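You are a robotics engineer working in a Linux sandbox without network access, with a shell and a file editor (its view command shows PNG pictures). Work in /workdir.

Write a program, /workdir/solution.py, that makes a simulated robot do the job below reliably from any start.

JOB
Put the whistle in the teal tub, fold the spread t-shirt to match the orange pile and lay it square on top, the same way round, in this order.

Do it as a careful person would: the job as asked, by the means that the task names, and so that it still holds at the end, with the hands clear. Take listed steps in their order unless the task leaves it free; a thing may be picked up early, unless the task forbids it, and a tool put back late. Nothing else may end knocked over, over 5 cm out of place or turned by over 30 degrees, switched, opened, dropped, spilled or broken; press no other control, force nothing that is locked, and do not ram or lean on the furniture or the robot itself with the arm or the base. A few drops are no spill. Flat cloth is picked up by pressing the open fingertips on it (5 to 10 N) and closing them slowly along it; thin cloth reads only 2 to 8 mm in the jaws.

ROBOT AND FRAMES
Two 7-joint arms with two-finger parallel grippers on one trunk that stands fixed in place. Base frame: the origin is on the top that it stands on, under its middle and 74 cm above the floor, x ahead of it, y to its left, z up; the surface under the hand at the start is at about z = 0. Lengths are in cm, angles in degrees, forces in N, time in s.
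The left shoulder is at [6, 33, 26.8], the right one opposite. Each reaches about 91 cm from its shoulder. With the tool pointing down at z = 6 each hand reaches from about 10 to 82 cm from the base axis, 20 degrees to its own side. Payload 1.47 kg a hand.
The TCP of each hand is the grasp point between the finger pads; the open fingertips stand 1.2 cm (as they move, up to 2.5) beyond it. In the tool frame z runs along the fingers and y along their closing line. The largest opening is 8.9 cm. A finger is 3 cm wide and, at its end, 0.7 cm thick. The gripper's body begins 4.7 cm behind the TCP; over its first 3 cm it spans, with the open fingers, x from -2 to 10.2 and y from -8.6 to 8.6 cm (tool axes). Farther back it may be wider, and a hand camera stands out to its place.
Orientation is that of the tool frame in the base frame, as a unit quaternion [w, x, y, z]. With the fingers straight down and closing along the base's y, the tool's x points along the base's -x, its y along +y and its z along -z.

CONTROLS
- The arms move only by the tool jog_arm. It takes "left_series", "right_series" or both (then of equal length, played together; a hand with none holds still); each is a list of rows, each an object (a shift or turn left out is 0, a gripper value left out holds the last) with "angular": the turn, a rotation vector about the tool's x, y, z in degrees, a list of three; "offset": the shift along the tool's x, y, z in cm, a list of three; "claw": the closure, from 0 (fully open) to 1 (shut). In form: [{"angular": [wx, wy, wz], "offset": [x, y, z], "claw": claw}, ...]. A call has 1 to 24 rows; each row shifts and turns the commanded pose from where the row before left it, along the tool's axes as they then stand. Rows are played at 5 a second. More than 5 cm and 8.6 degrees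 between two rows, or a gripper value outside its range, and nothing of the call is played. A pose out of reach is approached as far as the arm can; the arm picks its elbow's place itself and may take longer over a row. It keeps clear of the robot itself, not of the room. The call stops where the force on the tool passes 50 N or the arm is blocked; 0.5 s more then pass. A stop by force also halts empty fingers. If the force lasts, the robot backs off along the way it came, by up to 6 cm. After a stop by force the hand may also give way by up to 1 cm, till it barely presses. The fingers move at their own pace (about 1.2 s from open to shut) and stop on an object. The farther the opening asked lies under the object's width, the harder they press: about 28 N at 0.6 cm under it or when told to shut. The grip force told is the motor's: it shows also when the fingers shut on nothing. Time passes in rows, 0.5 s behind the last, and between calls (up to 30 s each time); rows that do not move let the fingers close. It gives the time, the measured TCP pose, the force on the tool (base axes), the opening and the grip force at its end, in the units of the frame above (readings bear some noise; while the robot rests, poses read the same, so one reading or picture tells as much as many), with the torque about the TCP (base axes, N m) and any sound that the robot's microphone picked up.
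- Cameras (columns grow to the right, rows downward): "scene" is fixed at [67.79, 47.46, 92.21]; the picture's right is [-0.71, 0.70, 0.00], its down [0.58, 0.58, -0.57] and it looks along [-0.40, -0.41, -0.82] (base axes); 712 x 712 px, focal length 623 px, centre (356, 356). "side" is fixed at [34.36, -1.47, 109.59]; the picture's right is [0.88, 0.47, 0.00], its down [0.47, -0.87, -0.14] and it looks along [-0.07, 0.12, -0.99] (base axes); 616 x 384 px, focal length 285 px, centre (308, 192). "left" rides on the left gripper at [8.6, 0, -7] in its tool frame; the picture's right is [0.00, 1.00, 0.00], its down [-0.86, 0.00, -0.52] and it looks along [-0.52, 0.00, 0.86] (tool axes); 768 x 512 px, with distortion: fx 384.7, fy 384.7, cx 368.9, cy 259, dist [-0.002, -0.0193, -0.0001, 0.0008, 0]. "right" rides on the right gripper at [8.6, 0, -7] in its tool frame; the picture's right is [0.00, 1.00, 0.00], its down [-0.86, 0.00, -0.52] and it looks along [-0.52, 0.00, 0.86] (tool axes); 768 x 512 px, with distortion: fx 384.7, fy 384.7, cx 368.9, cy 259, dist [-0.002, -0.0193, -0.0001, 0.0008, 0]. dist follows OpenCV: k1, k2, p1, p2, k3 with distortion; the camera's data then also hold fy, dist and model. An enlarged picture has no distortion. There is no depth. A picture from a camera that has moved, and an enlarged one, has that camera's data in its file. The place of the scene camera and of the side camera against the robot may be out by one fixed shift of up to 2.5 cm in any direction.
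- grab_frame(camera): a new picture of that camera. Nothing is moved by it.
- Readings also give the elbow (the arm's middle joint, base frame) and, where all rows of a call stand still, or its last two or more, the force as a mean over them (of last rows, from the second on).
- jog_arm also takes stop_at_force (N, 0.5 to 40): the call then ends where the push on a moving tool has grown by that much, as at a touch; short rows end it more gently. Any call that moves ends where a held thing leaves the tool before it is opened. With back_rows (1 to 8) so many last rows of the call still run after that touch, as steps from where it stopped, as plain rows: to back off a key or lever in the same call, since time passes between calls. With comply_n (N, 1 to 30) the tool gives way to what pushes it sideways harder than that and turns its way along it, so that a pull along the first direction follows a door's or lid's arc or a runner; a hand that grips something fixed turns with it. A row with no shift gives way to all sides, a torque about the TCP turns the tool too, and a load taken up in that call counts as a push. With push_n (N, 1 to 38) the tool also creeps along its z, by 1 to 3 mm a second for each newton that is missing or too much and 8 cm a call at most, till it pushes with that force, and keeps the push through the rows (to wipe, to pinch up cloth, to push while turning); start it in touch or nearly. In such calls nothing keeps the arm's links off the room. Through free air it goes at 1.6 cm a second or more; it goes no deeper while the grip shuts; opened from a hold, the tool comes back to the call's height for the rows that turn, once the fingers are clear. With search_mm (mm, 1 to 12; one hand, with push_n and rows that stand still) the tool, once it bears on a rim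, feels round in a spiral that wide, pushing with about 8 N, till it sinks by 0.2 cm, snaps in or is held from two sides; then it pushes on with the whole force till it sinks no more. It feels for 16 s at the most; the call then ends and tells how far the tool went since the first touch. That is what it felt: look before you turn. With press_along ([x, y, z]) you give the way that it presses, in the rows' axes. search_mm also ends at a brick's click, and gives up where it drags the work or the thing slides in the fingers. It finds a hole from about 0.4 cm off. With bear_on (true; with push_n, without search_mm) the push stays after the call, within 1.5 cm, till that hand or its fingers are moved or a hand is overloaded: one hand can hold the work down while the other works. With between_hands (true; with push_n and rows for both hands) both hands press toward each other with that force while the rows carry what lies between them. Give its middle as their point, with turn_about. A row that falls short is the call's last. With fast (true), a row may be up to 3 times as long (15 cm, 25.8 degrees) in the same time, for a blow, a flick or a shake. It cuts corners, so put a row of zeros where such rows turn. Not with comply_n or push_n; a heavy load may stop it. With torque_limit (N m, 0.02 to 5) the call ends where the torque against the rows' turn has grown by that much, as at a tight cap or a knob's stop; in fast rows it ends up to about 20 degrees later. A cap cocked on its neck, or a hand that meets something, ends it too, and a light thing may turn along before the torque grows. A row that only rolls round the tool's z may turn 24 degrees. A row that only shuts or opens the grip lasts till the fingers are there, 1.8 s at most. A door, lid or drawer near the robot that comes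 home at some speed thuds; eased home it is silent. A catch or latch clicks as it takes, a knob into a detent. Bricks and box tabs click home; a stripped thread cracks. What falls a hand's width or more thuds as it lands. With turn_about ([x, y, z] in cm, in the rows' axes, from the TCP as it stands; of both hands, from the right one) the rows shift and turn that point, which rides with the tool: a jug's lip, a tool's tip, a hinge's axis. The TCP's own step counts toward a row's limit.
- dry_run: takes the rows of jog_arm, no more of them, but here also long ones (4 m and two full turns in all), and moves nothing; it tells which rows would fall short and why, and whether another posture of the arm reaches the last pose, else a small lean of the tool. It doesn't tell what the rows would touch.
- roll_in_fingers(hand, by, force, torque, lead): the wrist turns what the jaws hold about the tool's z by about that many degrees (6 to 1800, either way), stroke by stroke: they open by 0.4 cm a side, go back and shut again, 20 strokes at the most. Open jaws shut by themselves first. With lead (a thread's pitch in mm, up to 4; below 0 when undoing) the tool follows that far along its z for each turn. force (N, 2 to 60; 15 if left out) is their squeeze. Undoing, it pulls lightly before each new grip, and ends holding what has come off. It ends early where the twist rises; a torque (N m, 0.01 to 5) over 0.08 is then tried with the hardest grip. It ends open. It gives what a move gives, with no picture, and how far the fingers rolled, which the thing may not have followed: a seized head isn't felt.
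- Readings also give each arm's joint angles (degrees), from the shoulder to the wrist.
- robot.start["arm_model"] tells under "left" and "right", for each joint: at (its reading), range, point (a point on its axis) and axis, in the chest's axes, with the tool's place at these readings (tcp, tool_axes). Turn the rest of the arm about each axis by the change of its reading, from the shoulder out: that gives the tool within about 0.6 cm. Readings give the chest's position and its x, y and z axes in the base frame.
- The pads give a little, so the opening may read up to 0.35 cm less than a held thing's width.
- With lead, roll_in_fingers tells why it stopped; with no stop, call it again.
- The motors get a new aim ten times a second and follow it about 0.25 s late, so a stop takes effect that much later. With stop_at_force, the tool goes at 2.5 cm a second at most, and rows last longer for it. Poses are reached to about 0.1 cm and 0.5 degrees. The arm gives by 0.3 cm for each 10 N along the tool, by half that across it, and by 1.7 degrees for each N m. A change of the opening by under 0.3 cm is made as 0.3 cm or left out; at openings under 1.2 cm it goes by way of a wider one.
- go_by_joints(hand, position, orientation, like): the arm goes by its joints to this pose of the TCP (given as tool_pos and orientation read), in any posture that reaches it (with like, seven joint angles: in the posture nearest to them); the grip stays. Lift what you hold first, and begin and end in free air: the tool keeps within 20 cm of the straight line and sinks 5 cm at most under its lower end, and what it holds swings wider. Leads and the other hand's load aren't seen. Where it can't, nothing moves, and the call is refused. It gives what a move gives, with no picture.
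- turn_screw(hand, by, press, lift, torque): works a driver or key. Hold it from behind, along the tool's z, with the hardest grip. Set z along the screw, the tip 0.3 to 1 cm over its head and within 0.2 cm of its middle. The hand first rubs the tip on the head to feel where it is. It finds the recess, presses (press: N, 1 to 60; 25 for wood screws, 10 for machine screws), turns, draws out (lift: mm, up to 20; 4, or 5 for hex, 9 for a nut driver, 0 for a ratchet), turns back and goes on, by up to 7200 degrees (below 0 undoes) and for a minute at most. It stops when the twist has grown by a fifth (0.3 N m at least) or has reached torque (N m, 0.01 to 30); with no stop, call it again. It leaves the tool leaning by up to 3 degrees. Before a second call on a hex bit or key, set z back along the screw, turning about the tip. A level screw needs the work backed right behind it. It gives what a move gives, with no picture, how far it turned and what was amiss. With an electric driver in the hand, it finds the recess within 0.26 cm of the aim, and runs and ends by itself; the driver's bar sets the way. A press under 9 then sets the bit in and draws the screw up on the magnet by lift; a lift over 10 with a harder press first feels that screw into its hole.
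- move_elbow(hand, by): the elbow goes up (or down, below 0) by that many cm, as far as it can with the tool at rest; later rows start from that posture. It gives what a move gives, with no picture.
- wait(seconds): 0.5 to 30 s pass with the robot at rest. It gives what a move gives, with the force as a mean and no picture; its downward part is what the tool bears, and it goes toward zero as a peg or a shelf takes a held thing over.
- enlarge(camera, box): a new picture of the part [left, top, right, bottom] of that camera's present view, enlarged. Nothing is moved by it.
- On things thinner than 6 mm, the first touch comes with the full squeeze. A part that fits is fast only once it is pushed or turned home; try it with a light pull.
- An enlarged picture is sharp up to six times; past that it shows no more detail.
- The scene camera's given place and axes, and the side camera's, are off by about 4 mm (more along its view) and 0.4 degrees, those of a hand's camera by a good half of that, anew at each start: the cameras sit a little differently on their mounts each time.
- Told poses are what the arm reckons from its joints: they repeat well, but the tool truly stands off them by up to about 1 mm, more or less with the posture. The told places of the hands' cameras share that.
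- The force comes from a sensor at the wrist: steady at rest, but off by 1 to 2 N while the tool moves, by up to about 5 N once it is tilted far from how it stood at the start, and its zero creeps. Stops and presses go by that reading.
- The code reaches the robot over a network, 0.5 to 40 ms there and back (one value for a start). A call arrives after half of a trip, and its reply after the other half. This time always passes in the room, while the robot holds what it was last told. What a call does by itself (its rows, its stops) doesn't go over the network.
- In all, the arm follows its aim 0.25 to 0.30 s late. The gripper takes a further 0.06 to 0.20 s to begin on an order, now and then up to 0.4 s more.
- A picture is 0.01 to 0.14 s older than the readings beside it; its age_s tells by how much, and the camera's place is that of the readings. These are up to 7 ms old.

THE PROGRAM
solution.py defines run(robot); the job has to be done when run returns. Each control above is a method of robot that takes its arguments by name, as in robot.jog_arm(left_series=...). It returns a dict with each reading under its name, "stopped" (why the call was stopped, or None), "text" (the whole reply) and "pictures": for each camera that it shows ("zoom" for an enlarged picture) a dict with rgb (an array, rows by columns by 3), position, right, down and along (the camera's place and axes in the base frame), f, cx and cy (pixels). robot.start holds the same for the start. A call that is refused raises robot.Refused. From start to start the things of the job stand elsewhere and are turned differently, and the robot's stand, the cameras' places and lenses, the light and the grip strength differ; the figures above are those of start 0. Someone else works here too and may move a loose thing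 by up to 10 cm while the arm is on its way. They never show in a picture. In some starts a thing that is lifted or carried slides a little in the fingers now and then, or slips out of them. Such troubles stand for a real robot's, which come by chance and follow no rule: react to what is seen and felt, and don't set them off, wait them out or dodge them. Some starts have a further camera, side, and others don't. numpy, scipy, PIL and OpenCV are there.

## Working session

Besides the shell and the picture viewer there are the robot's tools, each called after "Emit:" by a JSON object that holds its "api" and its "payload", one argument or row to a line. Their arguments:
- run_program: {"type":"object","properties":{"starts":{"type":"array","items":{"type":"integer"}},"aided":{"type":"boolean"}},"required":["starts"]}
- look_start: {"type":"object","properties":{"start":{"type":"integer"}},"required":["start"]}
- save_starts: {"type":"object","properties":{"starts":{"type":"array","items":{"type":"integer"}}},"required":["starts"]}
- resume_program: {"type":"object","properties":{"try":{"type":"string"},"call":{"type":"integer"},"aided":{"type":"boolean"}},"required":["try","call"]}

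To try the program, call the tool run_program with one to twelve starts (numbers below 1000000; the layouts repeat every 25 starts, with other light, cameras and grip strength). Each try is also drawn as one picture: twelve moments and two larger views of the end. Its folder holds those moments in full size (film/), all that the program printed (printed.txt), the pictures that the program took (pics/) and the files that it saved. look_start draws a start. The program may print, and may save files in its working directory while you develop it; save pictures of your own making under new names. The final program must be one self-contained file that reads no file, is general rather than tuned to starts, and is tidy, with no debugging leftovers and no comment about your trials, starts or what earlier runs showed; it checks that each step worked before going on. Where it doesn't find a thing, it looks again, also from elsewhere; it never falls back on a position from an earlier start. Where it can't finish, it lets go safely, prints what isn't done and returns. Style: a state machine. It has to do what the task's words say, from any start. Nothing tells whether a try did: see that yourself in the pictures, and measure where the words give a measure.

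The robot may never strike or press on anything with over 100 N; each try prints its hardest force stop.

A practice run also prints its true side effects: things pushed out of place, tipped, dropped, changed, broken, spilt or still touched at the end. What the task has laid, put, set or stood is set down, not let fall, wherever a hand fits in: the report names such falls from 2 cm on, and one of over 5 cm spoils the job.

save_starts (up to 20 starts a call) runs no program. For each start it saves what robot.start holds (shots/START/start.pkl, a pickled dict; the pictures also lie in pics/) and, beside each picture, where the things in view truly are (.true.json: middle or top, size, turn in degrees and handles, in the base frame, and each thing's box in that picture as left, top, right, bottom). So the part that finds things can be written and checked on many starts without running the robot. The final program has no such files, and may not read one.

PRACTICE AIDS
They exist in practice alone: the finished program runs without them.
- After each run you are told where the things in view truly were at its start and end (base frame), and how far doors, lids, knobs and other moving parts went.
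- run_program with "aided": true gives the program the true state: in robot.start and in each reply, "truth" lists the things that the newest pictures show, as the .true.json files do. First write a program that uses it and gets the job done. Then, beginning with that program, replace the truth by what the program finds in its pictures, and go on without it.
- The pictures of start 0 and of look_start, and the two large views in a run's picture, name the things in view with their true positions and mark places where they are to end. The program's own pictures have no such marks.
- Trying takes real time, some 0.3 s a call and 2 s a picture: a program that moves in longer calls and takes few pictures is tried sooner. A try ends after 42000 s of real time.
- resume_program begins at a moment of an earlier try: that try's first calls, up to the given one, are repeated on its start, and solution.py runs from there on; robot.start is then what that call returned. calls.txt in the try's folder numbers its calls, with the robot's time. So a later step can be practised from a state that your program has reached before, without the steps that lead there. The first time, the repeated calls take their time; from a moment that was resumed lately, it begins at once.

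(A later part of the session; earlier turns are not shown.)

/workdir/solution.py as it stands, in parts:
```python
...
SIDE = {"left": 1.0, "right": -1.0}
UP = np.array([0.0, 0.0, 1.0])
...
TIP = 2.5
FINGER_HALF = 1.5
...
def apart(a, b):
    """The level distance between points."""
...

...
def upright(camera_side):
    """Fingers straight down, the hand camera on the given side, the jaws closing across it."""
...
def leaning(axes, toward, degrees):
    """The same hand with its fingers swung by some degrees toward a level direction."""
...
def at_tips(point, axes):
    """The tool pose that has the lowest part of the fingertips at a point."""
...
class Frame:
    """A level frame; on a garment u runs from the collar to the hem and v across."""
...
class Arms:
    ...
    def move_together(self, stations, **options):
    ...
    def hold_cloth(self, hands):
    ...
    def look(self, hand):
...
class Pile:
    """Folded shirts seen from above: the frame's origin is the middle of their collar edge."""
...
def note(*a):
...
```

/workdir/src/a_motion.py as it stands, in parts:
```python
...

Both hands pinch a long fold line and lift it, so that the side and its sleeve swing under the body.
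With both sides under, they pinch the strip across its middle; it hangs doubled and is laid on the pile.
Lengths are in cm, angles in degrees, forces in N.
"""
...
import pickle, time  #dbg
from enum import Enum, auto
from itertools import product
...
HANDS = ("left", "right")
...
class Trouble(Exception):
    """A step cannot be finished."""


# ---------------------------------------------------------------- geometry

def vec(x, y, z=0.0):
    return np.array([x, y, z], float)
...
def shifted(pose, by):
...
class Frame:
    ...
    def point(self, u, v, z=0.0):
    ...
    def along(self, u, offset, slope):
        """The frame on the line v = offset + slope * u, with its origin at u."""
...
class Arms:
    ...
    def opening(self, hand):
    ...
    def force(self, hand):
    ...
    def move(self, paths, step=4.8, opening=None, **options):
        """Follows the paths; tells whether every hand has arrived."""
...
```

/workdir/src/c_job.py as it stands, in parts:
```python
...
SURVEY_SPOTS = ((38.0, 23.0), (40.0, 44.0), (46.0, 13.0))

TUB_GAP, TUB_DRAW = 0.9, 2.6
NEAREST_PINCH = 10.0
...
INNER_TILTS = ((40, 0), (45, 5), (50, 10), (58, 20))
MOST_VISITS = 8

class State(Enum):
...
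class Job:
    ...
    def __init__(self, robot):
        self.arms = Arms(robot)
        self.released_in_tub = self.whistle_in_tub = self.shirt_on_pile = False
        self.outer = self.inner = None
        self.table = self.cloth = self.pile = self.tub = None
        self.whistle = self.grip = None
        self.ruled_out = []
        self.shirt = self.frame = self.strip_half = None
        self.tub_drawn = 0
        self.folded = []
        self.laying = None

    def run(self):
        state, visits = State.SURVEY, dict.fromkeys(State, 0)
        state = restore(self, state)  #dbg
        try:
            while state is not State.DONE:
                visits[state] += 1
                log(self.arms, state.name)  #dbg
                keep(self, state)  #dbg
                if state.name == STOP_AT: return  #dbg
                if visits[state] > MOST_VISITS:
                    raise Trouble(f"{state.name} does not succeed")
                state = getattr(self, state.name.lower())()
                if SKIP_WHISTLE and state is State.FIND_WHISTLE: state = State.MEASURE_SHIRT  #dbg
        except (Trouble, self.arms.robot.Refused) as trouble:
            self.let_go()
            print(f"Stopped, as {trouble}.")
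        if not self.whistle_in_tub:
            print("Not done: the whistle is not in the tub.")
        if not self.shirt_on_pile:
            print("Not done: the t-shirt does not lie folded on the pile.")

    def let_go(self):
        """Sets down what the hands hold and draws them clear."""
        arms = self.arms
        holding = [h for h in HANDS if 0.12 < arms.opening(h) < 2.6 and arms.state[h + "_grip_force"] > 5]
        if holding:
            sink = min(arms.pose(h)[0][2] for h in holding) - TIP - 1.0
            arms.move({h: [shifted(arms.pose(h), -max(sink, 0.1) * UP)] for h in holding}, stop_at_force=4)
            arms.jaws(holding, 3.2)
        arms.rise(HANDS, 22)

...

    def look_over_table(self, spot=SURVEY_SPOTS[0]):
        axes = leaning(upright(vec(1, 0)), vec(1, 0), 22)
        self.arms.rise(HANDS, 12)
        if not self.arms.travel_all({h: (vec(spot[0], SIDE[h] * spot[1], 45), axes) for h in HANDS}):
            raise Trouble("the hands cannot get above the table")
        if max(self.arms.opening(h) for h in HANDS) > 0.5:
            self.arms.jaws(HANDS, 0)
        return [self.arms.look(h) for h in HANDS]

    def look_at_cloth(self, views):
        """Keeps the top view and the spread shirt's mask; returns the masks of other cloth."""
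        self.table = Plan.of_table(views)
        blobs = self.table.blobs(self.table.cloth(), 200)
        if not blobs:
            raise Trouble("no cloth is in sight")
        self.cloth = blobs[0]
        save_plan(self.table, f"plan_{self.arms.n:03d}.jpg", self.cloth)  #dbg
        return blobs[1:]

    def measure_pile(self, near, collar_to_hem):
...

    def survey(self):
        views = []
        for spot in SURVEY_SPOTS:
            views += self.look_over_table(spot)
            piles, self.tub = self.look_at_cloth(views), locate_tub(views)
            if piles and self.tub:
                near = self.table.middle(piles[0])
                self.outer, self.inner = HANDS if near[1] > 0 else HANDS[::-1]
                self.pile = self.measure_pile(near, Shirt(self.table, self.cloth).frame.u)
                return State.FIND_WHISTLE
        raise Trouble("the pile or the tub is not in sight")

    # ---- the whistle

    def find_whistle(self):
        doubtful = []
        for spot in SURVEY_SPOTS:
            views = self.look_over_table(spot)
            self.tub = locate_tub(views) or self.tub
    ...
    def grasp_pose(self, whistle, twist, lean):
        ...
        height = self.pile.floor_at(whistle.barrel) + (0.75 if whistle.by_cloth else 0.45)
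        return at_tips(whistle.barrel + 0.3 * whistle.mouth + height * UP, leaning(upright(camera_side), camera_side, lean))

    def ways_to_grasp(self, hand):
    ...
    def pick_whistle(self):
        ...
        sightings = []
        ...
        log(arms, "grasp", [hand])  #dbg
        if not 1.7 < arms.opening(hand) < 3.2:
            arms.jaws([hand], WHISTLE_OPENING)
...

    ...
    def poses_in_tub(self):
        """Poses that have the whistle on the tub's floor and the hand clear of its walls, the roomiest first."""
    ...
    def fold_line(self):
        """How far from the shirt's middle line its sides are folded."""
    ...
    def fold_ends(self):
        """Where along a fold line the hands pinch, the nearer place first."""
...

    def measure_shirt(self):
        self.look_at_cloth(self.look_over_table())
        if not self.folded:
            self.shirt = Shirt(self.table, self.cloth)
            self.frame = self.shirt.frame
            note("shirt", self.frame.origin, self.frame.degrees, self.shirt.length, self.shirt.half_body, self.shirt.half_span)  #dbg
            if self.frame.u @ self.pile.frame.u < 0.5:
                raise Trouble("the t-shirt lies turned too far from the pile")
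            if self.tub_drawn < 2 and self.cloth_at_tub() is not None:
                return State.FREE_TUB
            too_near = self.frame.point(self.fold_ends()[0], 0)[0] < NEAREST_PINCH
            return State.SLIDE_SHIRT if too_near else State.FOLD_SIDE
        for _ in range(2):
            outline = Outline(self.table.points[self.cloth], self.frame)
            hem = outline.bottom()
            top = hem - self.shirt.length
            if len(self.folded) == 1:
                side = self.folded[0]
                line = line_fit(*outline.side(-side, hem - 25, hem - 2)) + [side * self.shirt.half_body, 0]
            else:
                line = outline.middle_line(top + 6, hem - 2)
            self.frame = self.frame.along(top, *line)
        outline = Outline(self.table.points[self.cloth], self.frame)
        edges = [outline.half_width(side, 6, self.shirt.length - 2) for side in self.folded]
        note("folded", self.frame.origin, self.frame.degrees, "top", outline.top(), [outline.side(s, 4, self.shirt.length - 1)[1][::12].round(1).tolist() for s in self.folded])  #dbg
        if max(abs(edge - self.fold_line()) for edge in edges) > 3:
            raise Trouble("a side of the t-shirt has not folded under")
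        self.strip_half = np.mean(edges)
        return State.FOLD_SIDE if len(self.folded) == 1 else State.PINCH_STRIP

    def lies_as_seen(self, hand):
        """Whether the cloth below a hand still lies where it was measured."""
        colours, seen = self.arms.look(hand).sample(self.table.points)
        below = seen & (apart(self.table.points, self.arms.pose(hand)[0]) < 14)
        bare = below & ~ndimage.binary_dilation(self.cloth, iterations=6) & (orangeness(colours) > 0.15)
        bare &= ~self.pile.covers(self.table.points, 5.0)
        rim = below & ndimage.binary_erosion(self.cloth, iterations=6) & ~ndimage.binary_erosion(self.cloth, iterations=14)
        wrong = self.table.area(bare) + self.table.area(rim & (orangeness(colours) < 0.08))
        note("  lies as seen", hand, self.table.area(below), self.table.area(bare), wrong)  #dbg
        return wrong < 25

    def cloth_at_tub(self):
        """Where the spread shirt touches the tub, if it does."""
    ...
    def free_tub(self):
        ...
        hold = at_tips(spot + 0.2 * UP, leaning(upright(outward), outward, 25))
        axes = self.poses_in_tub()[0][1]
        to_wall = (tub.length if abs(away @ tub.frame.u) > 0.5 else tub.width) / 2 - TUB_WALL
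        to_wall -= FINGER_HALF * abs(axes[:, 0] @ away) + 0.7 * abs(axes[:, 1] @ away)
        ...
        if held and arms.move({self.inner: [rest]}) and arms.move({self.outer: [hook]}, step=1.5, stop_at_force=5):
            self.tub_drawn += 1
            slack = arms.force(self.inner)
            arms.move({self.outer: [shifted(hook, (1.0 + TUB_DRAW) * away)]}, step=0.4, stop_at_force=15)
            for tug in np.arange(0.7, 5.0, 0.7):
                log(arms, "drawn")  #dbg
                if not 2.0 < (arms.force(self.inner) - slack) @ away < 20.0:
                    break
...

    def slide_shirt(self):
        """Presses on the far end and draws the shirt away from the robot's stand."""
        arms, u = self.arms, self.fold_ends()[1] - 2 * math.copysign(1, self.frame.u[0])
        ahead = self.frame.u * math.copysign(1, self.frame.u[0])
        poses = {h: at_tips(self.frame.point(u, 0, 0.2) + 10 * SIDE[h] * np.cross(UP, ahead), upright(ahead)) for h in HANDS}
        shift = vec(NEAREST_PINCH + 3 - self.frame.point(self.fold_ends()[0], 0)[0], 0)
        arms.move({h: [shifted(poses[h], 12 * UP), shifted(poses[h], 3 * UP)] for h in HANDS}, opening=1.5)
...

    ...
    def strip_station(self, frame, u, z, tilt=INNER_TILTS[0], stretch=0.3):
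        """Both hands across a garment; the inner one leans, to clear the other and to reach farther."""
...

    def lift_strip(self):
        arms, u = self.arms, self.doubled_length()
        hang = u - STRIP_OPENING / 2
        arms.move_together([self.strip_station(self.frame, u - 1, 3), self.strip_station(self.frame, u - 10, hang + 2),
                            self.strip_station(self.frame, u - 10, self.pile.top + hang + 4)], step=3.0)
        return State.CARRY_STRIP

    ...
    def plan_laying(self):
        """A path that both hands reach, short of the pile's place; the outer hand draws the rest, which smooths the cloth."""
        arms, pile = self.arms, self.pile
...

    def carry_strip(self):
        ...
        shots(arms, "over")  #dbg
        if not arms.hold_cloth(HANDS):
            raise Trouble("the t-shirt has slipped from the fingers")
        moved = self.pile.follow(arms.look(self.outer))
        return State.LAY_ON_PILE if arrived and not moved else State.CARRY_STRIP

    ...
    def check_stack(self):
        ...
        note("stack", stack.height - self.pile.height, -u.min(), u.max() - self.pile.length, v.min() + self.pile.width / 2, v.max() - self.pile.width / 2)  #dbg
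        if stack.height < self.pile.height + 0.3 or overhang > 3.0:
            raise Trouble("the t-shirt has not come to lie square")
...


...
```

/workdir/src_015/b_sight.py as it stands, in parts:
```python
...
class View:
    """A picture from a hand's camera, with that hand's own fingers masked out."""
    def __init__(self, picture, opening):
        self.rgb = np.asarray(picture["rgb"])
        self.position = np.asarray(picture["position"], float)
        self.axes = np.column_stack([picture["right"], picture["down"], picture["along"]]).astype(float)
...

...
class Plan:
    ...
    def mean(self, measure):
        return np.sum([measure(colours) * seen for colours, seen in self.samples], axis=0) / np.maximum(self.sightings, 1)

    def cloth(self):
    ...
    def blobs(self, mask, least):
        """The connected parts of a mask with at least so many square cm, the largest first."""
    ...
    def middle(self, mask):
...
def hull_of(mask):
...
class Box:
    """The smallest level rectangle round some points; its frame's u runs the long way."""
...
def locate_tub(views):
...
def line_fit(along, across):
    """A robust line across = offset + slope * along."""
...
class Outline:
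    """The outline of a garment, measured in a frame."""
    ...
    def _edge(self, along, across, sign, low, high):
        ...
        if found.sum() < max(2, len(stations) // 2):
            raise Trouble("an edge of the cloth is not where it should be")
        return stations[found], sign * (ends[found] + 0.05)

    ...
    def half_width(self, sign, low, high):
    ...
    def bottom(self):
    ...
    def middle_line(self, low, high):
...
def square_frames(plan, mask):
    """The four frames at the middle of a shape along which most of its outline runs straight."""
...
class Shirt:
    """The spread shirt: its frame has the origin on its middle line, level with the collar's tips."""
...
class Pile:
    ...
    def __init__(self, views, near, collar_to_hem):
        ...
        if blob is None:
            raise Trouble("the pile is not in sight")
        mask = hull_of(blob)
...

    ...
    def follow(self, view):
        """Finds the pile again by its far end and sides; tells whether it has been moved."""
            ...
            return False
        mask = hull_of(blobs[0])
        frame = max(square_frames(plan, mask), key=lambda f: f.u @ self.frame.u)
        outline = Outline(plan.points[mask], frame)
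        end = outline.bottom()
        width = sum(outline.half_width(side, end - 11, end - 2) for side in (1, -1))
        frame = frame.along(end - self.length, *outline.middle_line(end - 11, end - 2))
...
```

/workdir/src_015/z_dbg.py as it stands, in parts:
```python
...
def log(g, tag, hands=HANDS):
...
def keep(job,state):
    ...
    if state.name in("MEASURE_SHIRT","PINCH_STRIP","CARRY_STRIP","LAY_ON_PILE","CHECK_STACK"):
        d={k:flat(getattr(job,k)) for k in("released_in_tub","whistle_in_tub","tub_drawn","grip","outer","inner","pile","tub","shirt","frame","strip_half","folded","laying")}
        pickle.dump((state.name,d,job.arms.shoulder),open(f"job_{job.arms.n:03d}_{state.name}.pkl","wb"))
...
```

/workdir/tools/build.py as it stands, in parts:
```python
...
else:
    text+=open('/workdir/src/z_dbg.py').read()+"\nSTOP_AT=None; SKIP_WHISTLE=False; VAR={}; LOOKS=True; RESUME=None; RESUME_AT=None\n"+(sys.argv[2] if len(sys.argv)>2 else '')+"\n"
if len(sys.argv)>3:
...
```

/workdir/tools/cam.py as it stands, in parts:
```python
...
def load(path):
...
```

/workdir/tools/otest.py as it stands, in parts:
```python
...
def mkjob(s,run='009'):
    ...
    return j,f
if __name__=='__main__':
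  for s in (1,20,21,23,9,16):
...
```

```bash
cd /workdir && python3 - <<'E'
def rep(a,b,n=1):
    global s
    assert s.count(a)>=1,a
    assert n!=1 or s.count(a)==1,(s.count(a),a)
    s=s.replace(a,b)
p='src/a_motion.py'; s=open(p).read()
rep('''    """A step cannot be finished."""
''','''    """A step cannot be finished."""


class NotSeen(Trouble):
    """A picture does not show what it should; another one may."""
''')
rep('''Both hands pinch a long fold line and lift it, so that the side and its sleeve swing under the body.
With both sides under, they pinch the strip across its middle; it hangs doubled and is laid on the pile.
''','''Everything is found with the hands' cameras. Both hands pinch a long fold line and lift it, so that the
side and its sleeve swing under the body. With both sides under, they pinch the strip across its middle;
it hangs doubled, is laid on the pile and is drawn square by the outer hand, the one on the pile's side.
''')
open(p,'w').write(s)

p='src/b_sight.py'; s=open(p).read()
rep('raise Trouble("an edge','raise NotSeen("an edge'); rep('raise Trouble("the pile is not','raise NotSeen("the pile is not')
rep('''        mask = hull_of(blobs[0])
        frame = max(square_frames(plan, mask), key=lambda f: f.u @ self.frame.u)
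''','''        mask = hull_of(blobs[0])
        if Box(plan.points[mask]).width < 9:
            return False
        frame = max(square_frames(plan, mask), key=lambda f: f.u @ self.frame.u)
''')
open(p,'w').write(s)

p='src/c_job.py'; s=open(p).read()
rep("TUB_GAP, TUB_DRAW = 0.9, 2.6","TUB_GAP = 0.9\nTUB_DRAWS = (2.6, 1.2)")
rep("if self.tub_drawn < 2 and","if self.tub_drawn < len(TUB_DRAWS) and")
rep('''            self.tub_drawn += 1
            slack = arms.force(self.inner)
            arms.move({self.outer: [shifted(hook, (1.0 + TUB_DRAW) * away)]}, step=0.4, stop_at_force=15)
''','''            slack = arms.force(self.inner)
            drawn = shifted(hook, (1.0 + TUB_DRAWS[self.tub_drawn]) * away)
            arms.move({self.outer: [drawn]}, step=0.4, stop_at_force=15)
            self.tub_drawn += 1
''')
rep('''        axes = self.poses_in_tub()[0][1]
''','''        poses = self.poses_in_tub()
        if not poses:
            raise Trouble("the hand cannot get into the tub")
        axes = poses[0][1]
''')
rep("if not 1.7 < arms.opening(hand) < 3.2:","if not 1.3 < arms.opening(hand) < 3.2:")
rep('''        except (Trouble, self.arms.robot.Refused) as trouble:
            self.let_go()
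            print(f"Stopped, as {trouble}.")
''','''        except (Trouble, ValueError, self.arms.robot.Refused) as trouble:
            print(f"Stopped in {state.name}: {trouble}.")
            self.let_go()
''')
rep("def look_over_table(self, spot=SURVEY_SPOTS[0]):","def look_over_table(self, spot):")
rep('''        if not blobs:
            raise Trouble("no cloth is in sight")
''','''        if not blobs:
            raise NotSeen("no cloth is in sight")
''')
a=s.index("    def survey(self):"); b=s.index("    # ---- the whistle")
s=s[:a]+'''    def from_each_spot(self, measure):
        """Measures in pictures from one spot after another, till they show what is needed."""
        for spot in SURVEY_SPOTS[:-1]:
            with suppress(NotSeen):
                return measure(self.look_over_table(spot))
        return measure(self.look_over_table(SURVEY_SPOTS[-1]))

    def survey(self):
        views = []

        def locate_things(new_views):
            views.extend(new_views)
            piles, self.tub = self.look_at_cloth(views), locate_tub(views)
            if not (piles and self.tub):
                raise NotSeen("the pile or the tub is not in sight")
            near = self.table.middle(piles[0])
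            self.outer, self.inner = HANDS if near[1] > 0 else HANDS[::-1]
            self.pile = self.measure_pile(near, Shirt(self.table, self.cloth).frame.u)
            return State.FIND_WHISTLE
        return self.from_each_spot(locate_things)

'''+s[b:]
a=s.index("    def measure_shirt(self):"); b=s.index("    def lies_as_seen")
s=s[:a]+'''    def measure_shirt(self):
        return self.from_each_spot(self.measure_folds if self.folded else self.measure_spread)

    def measure_spread(self, views):
        self.look_at_cloth(views)
        self.shirt = Shirt(self.table, self.cloth)
        self.frame = self.shirt.frame
        note("shirt", self.frame.origin, self.frame.degrees, self.shirt.length, self.shirt.half_body, self.shirt.half_span)  #dbg
        if self.frame.u @ self.pile.frame.u < 0.5:
            raise NotSeen("the t-shirt lies turned too far from the pile")
        if self.tub_drawn < len(TUB_DRAWS) and self.cloth_at_tub() is not None:
            return State.FREE_TUB
        too_near = self.frame.point(self.fold_ends()[0], 0)[0] < NEAREST_PINCH
        return State.SLIDE_SHIRT if too_near else State.FOLD_SIDE

    def measure_folds(self, views):
        """Finds the shirt's middle line again and checks that the folded edges lie where they should."""
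        self.look_at_cloth(views)
        points, frame = self.table.points[self.cloth], self.frame
        for _ in range(2):
            outline = Outline(points, frame)
            hem = outline.bottom()
            top = hem - self.shirt.length
            if len(self.folded) == 1:
                side = self.folded[0]
                line = line_fit(*outline.side(-side, hem - 25, hem - 2)) + [side * self.shirt.half_body, 0]
            else:
                line = outline.middle_line(top + 6, hem - 2)
            frame = frame.along(top, *line)
        outline = Outline(points, frame)
        edges = [outline.half_width(side, 6, self.shirt.length - 2) for side in self.folded]
        note("folded", frame.origin, frame.degrees, "top", outline.top(), [outline.side(s, 4, self.shirt.length - 1)[1][::12].round(1).tolist() for s in self.folded])  #dbg
        if max(abs(edge - self.fold_line()) for edge in edges) > 3:
            raise NotSeen("a side of the t-shirt has not folded under")
        self.frame, self.strip_half = frame, np.mean(edges)
        return State.FOLD_SIDE if len(self.folded) == 1 else State.PINCH_STRIP

'''+s[b:]
rep("or overhang > 3.0:","or overhang > SQUARE_WITHIN:")
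rep("MOST_VISITS = 8","SQUARE_WITHIN = 2.5\nMOST_VISITS = 8")
open(p,'w').write(s)
p='src/a_motion.py'; s=open(p).read()
rep("from enum import","from contextlib import suppress\nfrom enum import")
open(p,'w').write(s)
E
python3 tools/build.py final && python3 - <<'E'
import ast,re
src=open('/workdir/solution.py').read(); t=ast.parse(src)
names=set()
for n in ast.walk(t):
    if isinstance(n,(ast.FunctionDef,ast.ClassDef)): names.add(n.name)
    if isinstance(n,ast.Name) and isinstance(n.ctx,ast.Store): names.add(n.id)
    if isinstance(n,ast.Attribute) and isinstance(n.ctx,ast.Store): names.add(n.attr)
    if isinstance(n,ast.arg): names.add(n.arg)
print('used once:',[n for n in names if len(re.findall(r'\b'+n+r'\b',src,re.I))<2])
import builtins
loads={n.id for n in ast.walk(t) if isinstance(n,ast.Name) and isinstance(n.ctx,ast.Load)}
print('undefined:',loads-names-set(dir(builtins)))
print('long:',[(i+1,len(l)) for i,l in enumerate(src.split('\n')) if len(l)>120])
E
grep -n -A12 "FREE_TUB t" runs/013_start309/log.txt | grep -E "FREE|free|drawn|black|shirt" | cut -c1-200; sed -n '/^# -* the job/,/^class State/p' solution.py
```

```text
1221 lines
used once: []
undefined: {'auto', 'product', 'trouble', 'ndimage', 'np', 'Enum', 'cv2', 'math', 'suppress', 'Rotation'}
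long: [(371, 122), (825, 124), (1014, 123), (1061, 125), (1163, 126)]
17:[35] FREE_TUB t=46.4 real=467 l [38.0,23.0,45.0] F[-0.2,0.2,-0.4] w0.0 J[22,-40,1,122,-8,78,22] | r [38.0,-23.0,45.0] F[0.1,-0.4,0.1] w0.0 J[22,-40,1,122,-8,78,23]
18-free [19.71, 28.44, 0.0] [0.0, 1.0, 0.0] [19.8, 25.0, 0.0] 4.0
21-[44] drawn t=65.9 real=2034 l [23.5,41.6,5.0] F[-1.1,-7.8,-2.0] w0.0 J[-32,-18,12,167,-1,49,70] | r [19.8,25.1,3.5] F[1.3,7.2,0.7] w0.27 J[50,35,22,117,-57,9,44]
23-black in tub 13.33
25-shirt [7.02, 2.06, 0.0] 1.93 48.49 18.1 27.67
26:[54] FREE_TUB t=76.2 real=2196 l [38.0,23.0,45.0] F[-0.1,0.1,-0.2] w0.0 J[22,-40,1,122,-8,78,23] | r [38.0,-23.0,45.0] F[0.3,-0.1,0.0] w0.0 J[22,-40,1,122,-8,78,23]
27-free [20.19, 29.8, 0.0] [-0.14, 0.99, 0.0] [20.6, 26.4, 0.0] 4.15
31-[64] drawn t=96.3 real=2803 l [22.4,43.1,5.5] F[-0.2,-9.7,5.4] w0.0 J[-64,-32,44,171,24,50,-7] | r [20.5,26.6,3.5] F[1.2,7.2,1.4] w0.33 J[105,38,-26,113,58,12,-43]
33-black in tub 15.22
35-shirt [6.92, 2.89, 0.0] 1.15 48.45 18.09 27.19
# ---------------------------------------------------------------- the job

WHISTLE_OPENING = 4.0
WHISTLE_OUTLINE = np.array([[-2.0, 0.0], [-1.0, 1.1], [-1.0, -1.1], [0.8, 1.1], [0.8, -1.1], [3.4, 0.5], [3.4, -0.5]])
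FINGER_CORNERS = np.array([[x, side * y, z] for x in (-FINGER_HALF, FINGER_HALF) for side in (1, -1)
                           for y, z in [(2.2, TIP)] + [(2.65, z) for z in np.arange(0.25, -2.5, -0.5)]])
MOST_TILT = 31.0
SURVEY_SPOTS = ((38.0, 23.0), (40.0, 44.0), (46.0, 13.0))

TUB_GAP = 0.9
TUB_DRAWS = (2.6, 1.2)
NEAREST_PINCH = 10.0
END_INSET = 2.4
SIDE_OPENING = 3.2
FOLD_INSET = 1.4
FOLD_TAPER = 0.25
FIRST_DRAW = (4.5, 10.0)
SIDE_LIFT = (2.3, 1.2)
SIDE_PULL = (0.7, 1.2)
STRIP_OPENING = 4.5
STRIP_INSET = 3.0
LAST_DRAW = 6.0
LANDING_LEAD = 2.0
LANDING_ASIDE = 2.4
GOAL_ASIDE = 0.6
DRAW_BOW = 0.17
INNER_TILTS = ((40, 0), (45, 5), (50, 10), (58, 20))
SQUARE_WITHIN = 2.5
MOST_VISITS = 8


class State(Enum):
```

```bash
cd /workdir && python3 - <<'E'
def rep(a,b,n=1):
    global s
    assert s.count(a)>=1,a
    assert n!=1 or s.count(a)==1,(s.count(a),a)
    s=s.replace(a,b)
p='src/c_job.py'; s=open(p).read()
a=s.index("WHISTLE_OPENING = 4.0"); b=s.index("class State(Enum)")
s=s[:a]+'''SURVEY_SPOTS = ((38.0, 23.0), (40.0, 44.0), (46.0, 13.0))
MOST_VISITS = 10

WHISTLE_OPENING = 4.0
WHISTLE_OUTLINE = np.array([[-2.0, 0.0], [-1.0, 1.1], [-1.0, -1.1], [0.8, 1.1], [0.8, -1.1], [3.4, 0.5], [3.4, -0.5]])
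FINGER_CORNERS = np.array([[x, side * y, z] for x in (-FINGER_HALF, FINGER_HALF) for side in (1, -1)
                           for y, z in [(2.2, TIP)] + [(2.65, z) for z in np.arange(0.25, -2.5, -0.5)]])
MOST_TILT = 31.0            # of the whistle, as it is set down in the tub

TUB_GAP = 0.9               # cloth nearer to the tub than this may catch on it
TUB_DRAW = 2.6              # how far the tub is eased off a sleeve at a time
TUB_LEEWAY = 4.0            # and in all

NEAREST_PINCH = 10.0        # the least x at which a hand folds, clear of the robot's stand
SIDE_OPENING = 3.2
END_INSET = 2.4             # of a side's pinches, from the shoulder and the hem
FOLD_INSET = 1.4            # of the fold lines, inside the pile's width: folds open a little as the shirt hangs
FOLD_TAPER = 0.25           # they open more at the collar's end
FIRST_DRAW = (4.5, 10.0)    # the least and the most that the first fold draws the shirt toward the middle
SIDE_LIFT = (2.3, 1.2)      # over the side's own length, for the first and the second fold
SIDE_PULL = (0.7, 1.2)      # that lays the body out taut, likewise

STRIP_OPENING = 4.5
STRIP_INSET = 3.0           # of the pinches from the strip's edges, so that they take the tucked sides too
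INNER_TILTS = ((40, 0), (45, 5), (50, 10), (58, 20))    # the inner hand's lean and turn
LANDING_LEAD = 2.0          # the hanging ends start down so far before their place
LANDING_ASIDE = 2.4         # and so far outward, as they trail inward in the last draw
LAST_DRAW = 6.0
GOAL_ASIDE = 0.6            # that draw ends so far outward
DRAW_BOW = 0.17             # a longer draw bows outward, which keeps the shirt from turning
SQUARE_WITHIN = 2.5


'''+s[b:]
rep("        self.tub_drawn = 0\n","        self.tub_places = []\n")
rep("if self.tub_drawn < len(TUB_DRAWS) and","if len(self.tub_places) < 2 and")
rep('''            slack = arms.force(self.inner)
            drawn = shifted(hook, (1.0 + TUB_DRAWS[self.tub_drawn]) * away)
            arms.move({self.outer: [drawn]}, step=0.4, stop_at_force=15)
            self.tub_drawn += 1
''','''            self.tub_places.append(tub.middle)
            slack = arms.force(self.inner)
            draw = np.clip(TUB_LEEWAY - apart(tub.middle, self.tub_places[0]), 0.0, TUB_DRAW)
            arms.move({self.outer: [shifted(hook, (1.0 + draw) * away)]}, step=0.4, stop_at_force=15)
''')
rep('''        return at_tips(whistle.barrel + 0.3 * whistle.mouth + height * UP, leaning(upright(camera_side), camera_side, lean))
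''','''        axes = leaning(upright(camera_side), camera_side, lean)
        return at_tips(whistle.barrel + 0.3 * whistle.mouth + height * UP, axes)
''')
rep('''        arms, u = self.arms, self.fold_ends()[1] - 2 * math.copysign(1, self.frame.u[0])
        ahead = self.frame.u * math.copysign(1, self.frame.u[0])
        poses = {h: at_tips(self.frame.point(u, 0, 0.2) + 10 * SIDE[h] * np.cross(UP, ahead), upright(ahead)) for h in HANDS}
''','''        arms = self.arms
        ahead = self.frame.u * math.copysign(1, self.frame.u[0])
        far_end = self.frame.point(self.fold_ends()[1], 0, 0.2) - 2 * ahead
        poses = {h: at_tips(far_end + 10 * SIDE[h] * np.cross(UP, ahead), upright(ahead)) for h in HANDS}
''')
rep('''"""A path that both hands reach, short of the pile's place; the outer hand draws the rest, which smooths the cloth."""''',
    '''"""A path that both hands reach, ending short; the outer hand draws the rest, which smooths the cloth."""''')
rep('''        arms.move_together([self.strip_station(self.frame, u - 1, 3), self.strip_station(self.frame, u - 10, hang + 2),
                            self.strip_station(self.frame, u - 10, self.pile.top + hang + 4)], step=3.0)
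''','''        way_up = ((u - 1, 3), (u - 10, hang + 2), (u - 10, self.pile.top + hang + 4))
        arms.move_together([self.strip_station(self.frame, *place) for place in way_up], step=3.0)
        self.check_hold()
''')
rep('''    def lift_strip(self):
''','''    def check_hold(self):
        if not self.arms.hold_cloth(HANDS):
            raise Trouble("the t-shirt has slipped from the fingers")

    def lift_strip(self):
''')
rep('''        if not arms.hold_cloth(HANDS):
            raise Trouble("the t-shirt has slipped from the fingers")
        moved''','''        self.check_hold()
        moved''')
open(p,'w').write(s)
p='src/b_sight.py'; s=open(p).read()
rep('''        return np.sum([measure(colours) * seen for colours, seen in self.samples], axis=0) / np.maximum(self.sightings, 1)
''','''        total = np.sum([measure(colours) * seen for colours, seen in self.samples], axis=0)
        return total / np.maximum(self.sightings, 1)
''')
open(p,'w').write(s)
p='src/z_dbg.py'; s=open(p).read(); rep('"tub_drawn"','"tub_places"'); open(p,'w').write(s)
E
python3 tools/build.py final && awk 'length>120{print FILENAME": "FNR": "length}' solution.py; grep -nE "dbg|note\(|log\(|pickle|open\(" solution.py; sed -n '/def run(self)/,/# ---- the whistle/p' solution.py; cat > /tmp/t.py <<'E'
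import sys,glob
sys.argv=['x']; __name__='t'
exec(open('/workdir/tools/otest.py').read().split("if __name__")[0])
for s in (501,516,522):
    j,f=mkjob(s,'015')
    class A(Arms):
        pass
    def opening(x): return 0.0
    hand=[x for x in f]
    pairs=[(a,b) for a,b in zip(f,f[1:]) if a.endswith('left.png') and b.endswith('right.png') and abs(load(a)['position'][2]-54.7)<1.5 and abs(load(b)['position'][2]-54.7)<1.5]
    V=[[View(load(x),0.0) for x in p] for p in pairs]
    j.tub_places=[0,0]
    print(s,len(V),j.measure_spread(V[-3]),j.frame.origin.round(1))
    L=[l for l in open(f'/workdir/runs/015_start{s}/log.txt') if l.startswith('folded')]
    a,b=eval(L[-1][L[-1].index('[['):]); side=1 if a[0]>0 else -1
    j.frame=Frame(j.frame.point(0,side*np.clip(abs(j.frame.point(j.shirt.length/2,0)[1]),*FIRST_DRAW)),j.frame.degrees); j.folded=[side]
    print(j.measure_folds(V[-2]),j.frame.origin.round(1),L[0][:40]); j.folded.append(-side)
    print(j.measure_folds(V[-1]),j.frame.origin.round(1),L[1][:40],j.strip_half); p,d=j.plan_laying(); print([x[0].round(1) for x in d])
    fo=[x for x in f if x.endswith(j.outer+'.png') and 36<load(x)['position'][2]<42]
    print([j.pile.follow(View(load(x),0.7)) for x in fo])
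E
python3 /tmp/t.py
```

```text
1232 lines
solution.py: 1020: 123
    def run(self):
        state, visits = State.SURVEY, dict.fromkeys(State, 0)
        try:
            while state is not State.DONE:
                visits[state] += 1
                if visits[state] > MOST_VISITS:
                    raise Trouble(f"{state.name} does not succeed")
                state = getattr(self, state.name.lower())()
        except (Trouble, ValueError, self.arms.robot.Refused) as trouble:
            print(f"Stopped in {state.name}: {trouble}.")
            self.let_go()
        if not self.whistle_in_tub:
            print("Not done: the whistle is not in the tub.")
        if not self.shirt_on_pile:
            print("Not done: the t-shirt does not lie folded on the pile.")

    def let_go(self):
        """Sets down what the hands hold and draws them clear."""
        arms = self.arms
        holding = [h for h in HANDS if 0.12 < arms.opening(h) < 2.6 and arms.state[h + "_grip_force"] > 5]
        if holding:
            sink = min(arms.pose(h)[0][2] for h in holding) - TIP - 1.0
            arms.move({h: [shifted(arms.pose(h), -max(sink, 0.1) * UP)] for h in holding}, stop_at_force=4)
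            arms.jaws(holding, 3.2)
        arms.rise(HANDS, 22)

    # ---- looking

    def look_over_table(self, spot):
        axes = leaning(upright(vec(1, 0)), vec(1, 0), 22)
        self.arms.rise(HANDS, 12)
        if not self.arms.travel_all({h: (vec(spot[0], SIDE[h] * spot[1], 45), axes) for h in HANDS}):
            raise Trouble("the hands cannot get above the table")
        if max(self.arms.opening(h) for h in HANDS) > 0.5:
            self.arms.jaws(HANDS, 0)
        return [self.arms.look(h) for h in HANDS]

    def look_at_cloth(self, views):
        """Keeps the top view and the spread shirt's mask; returns the masks of other cloth."""
        self.table = Plan.of_table(views)
        blobs = self.table.blobs(self.table.cloth(), 200)
        if not blobs:
            raise NotSeen("no cloth is in sight")
        self.cloth = blobs[0]
        return blobs[1:]

    def measure_pile(self, near, collar_to_hem):
        outward = self.arms.outward(self.outer, near)
        axes = leaning(upright(outward), outward, 18)
        above = (near * LEVEL + 46 * UP - axes @ CAMERA, axes)
        if not self.arms.travel(self.outer, shifted(above, -9 * SIDE[self.outer] * axes[:, 1])):
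            raise Trouble("the hand cannot get above the pile")
        views = [self.arms.look(self.outer)]
        self.arms.move({self.outer: [above]})
        pile = Pile(views + [self.arms.look(self.outer)], near, collar_to_hem)
        return pile

    def park(self, hand):
        return self.arms.travel(hand, (vec(26, SIDE[hand] * 52, 45), upright(heading(SIDE[hand] * 45))))

    def from_each_spot(self, measure):
        """Measures in pictures from one spot after another, till they show what is needed."""
        for spot in SURVEY_SPOTS[:-1]:
            with suppress(NotSeen):
                return measure(self.look_over_table(spot))
        return measure(self.look_over_table(SURVEY_SPOTS[-1]))

    def survey(self):
        views = []

        def locate_things(new_views):
            views.extend(new_views)
            piles, self.tub = self.look_at_cloth(views), locate_tub(views)
            if not (piles and self.tub):
                raise NotSeen("the pile or the tub is not in sight")
            near = self.table.middle(piles[0])
            self.outer, self.inner = HANDS if near[1] > 0 else HANDS[::-1]
            self.pile = self.measure_pile(near, Shirt(self.table, self.cloth).frame.u)
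            return State.FIND_WHISTLE
        return self.from_each_spot(locate_things)

    # ---- the whistle
501 5 State.FOLD_SIDE [ 13.4 -10.1   0. ]
State.FOLD_SIDE [12.7 -1.1  0. ] folded [12.71, -1.09, 0.0] 3.71 top 0.14
State.PINCH_STRIP [12.7 -1.2  0. ] folded [12.74, -1.23, 0.0] 2.82 top 0.31 9.378472015311997
[array([52.9, 41. ,  8. ]), array([55.4, 42.7,  8. ])]
[False]
516 6 State.FOLD_SIDE [60.6 -6.1  0. ]
State.FOLD_SIDE [60.4  1.6  0. ] folded [60.43, 1.61, 0.0] 182.67 top -0.
State.PINCH_STRIP [60.1  1.4  0. ] folded [60.13, 1.44, 0.0] 183.15 top 0.0 9.281758822432003
[array([ 12.4, -59.5,   8.3]), array([  5. , -62.5,   8.3])]
[False]
522 6 State.FOLD_SIDE [10.1  4.2  0. ]
State.FOLD_SIDE [10.5 -1.6  0. ] folded [10.49, -1.56, 0.0] 2.58 top 0.11
State.PINCH_STRIP [10.6 -1.9  0. ] folded [10.57, -1.88, 0.0] 3.47 top 0.2  9.547861064502646
[array([52.3, 60.7,  8.3]), array([55.6, 62.6,  8.3])]
[False]
```

```bash
cd /workdir && sed -n 1020p solution.py && python3 - <<'E'
def rep(a,b,n=1):
    global s
    assert s.count(a)==1,(s.count(a),a)
    s=s.replace(a,b)
p='src/c_job.py'; s=open(p).read()
rep('''        pile = Pile(views + [self.arms.look(self.outer)], near, collar_to_hem)
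        note("pile", pile.frame.origin, pile.frame.degrees, pile.length, pile.width, pile.height)  #dbg
        return pile
''','''        return Pile(views + [self.arms.look(self.outer)], near, collar_to_hem)
''')
rep('''        rim = below & ndimage.binary_erosion(self.cloth, iterations=6) & ~ndimage.binary_erosion(self.cloth, iterations=14)
''','''        rim = below & ndimage.binary_erosion(self.cloth, iterations=6)
        rim &= ~ndimage.binary_erosion(self.cloth, iterations=14)
''')
open(p,'w').write(s)
E
python3 tools/build.py final && awk 'length>120{print FILENAME": "FNR": "length}' solution.py; python3 /tmp/t.py | head -2; cp solution.py final_017.py
```

```text
        rim = below & ndimage.binary_erosion(self.cloth, iterations=6) & ~ndimage.binary_erosion(self.cloth, iterations=14)
1232 lines
501 5 State.FOLD_SIDE [ 13.4 -10.1   0. ]
State.FOLD_SIDE [12.7 -1.1  0. ] folded [12.71, -1.09, 0.0] 3.71 top 0.14
```

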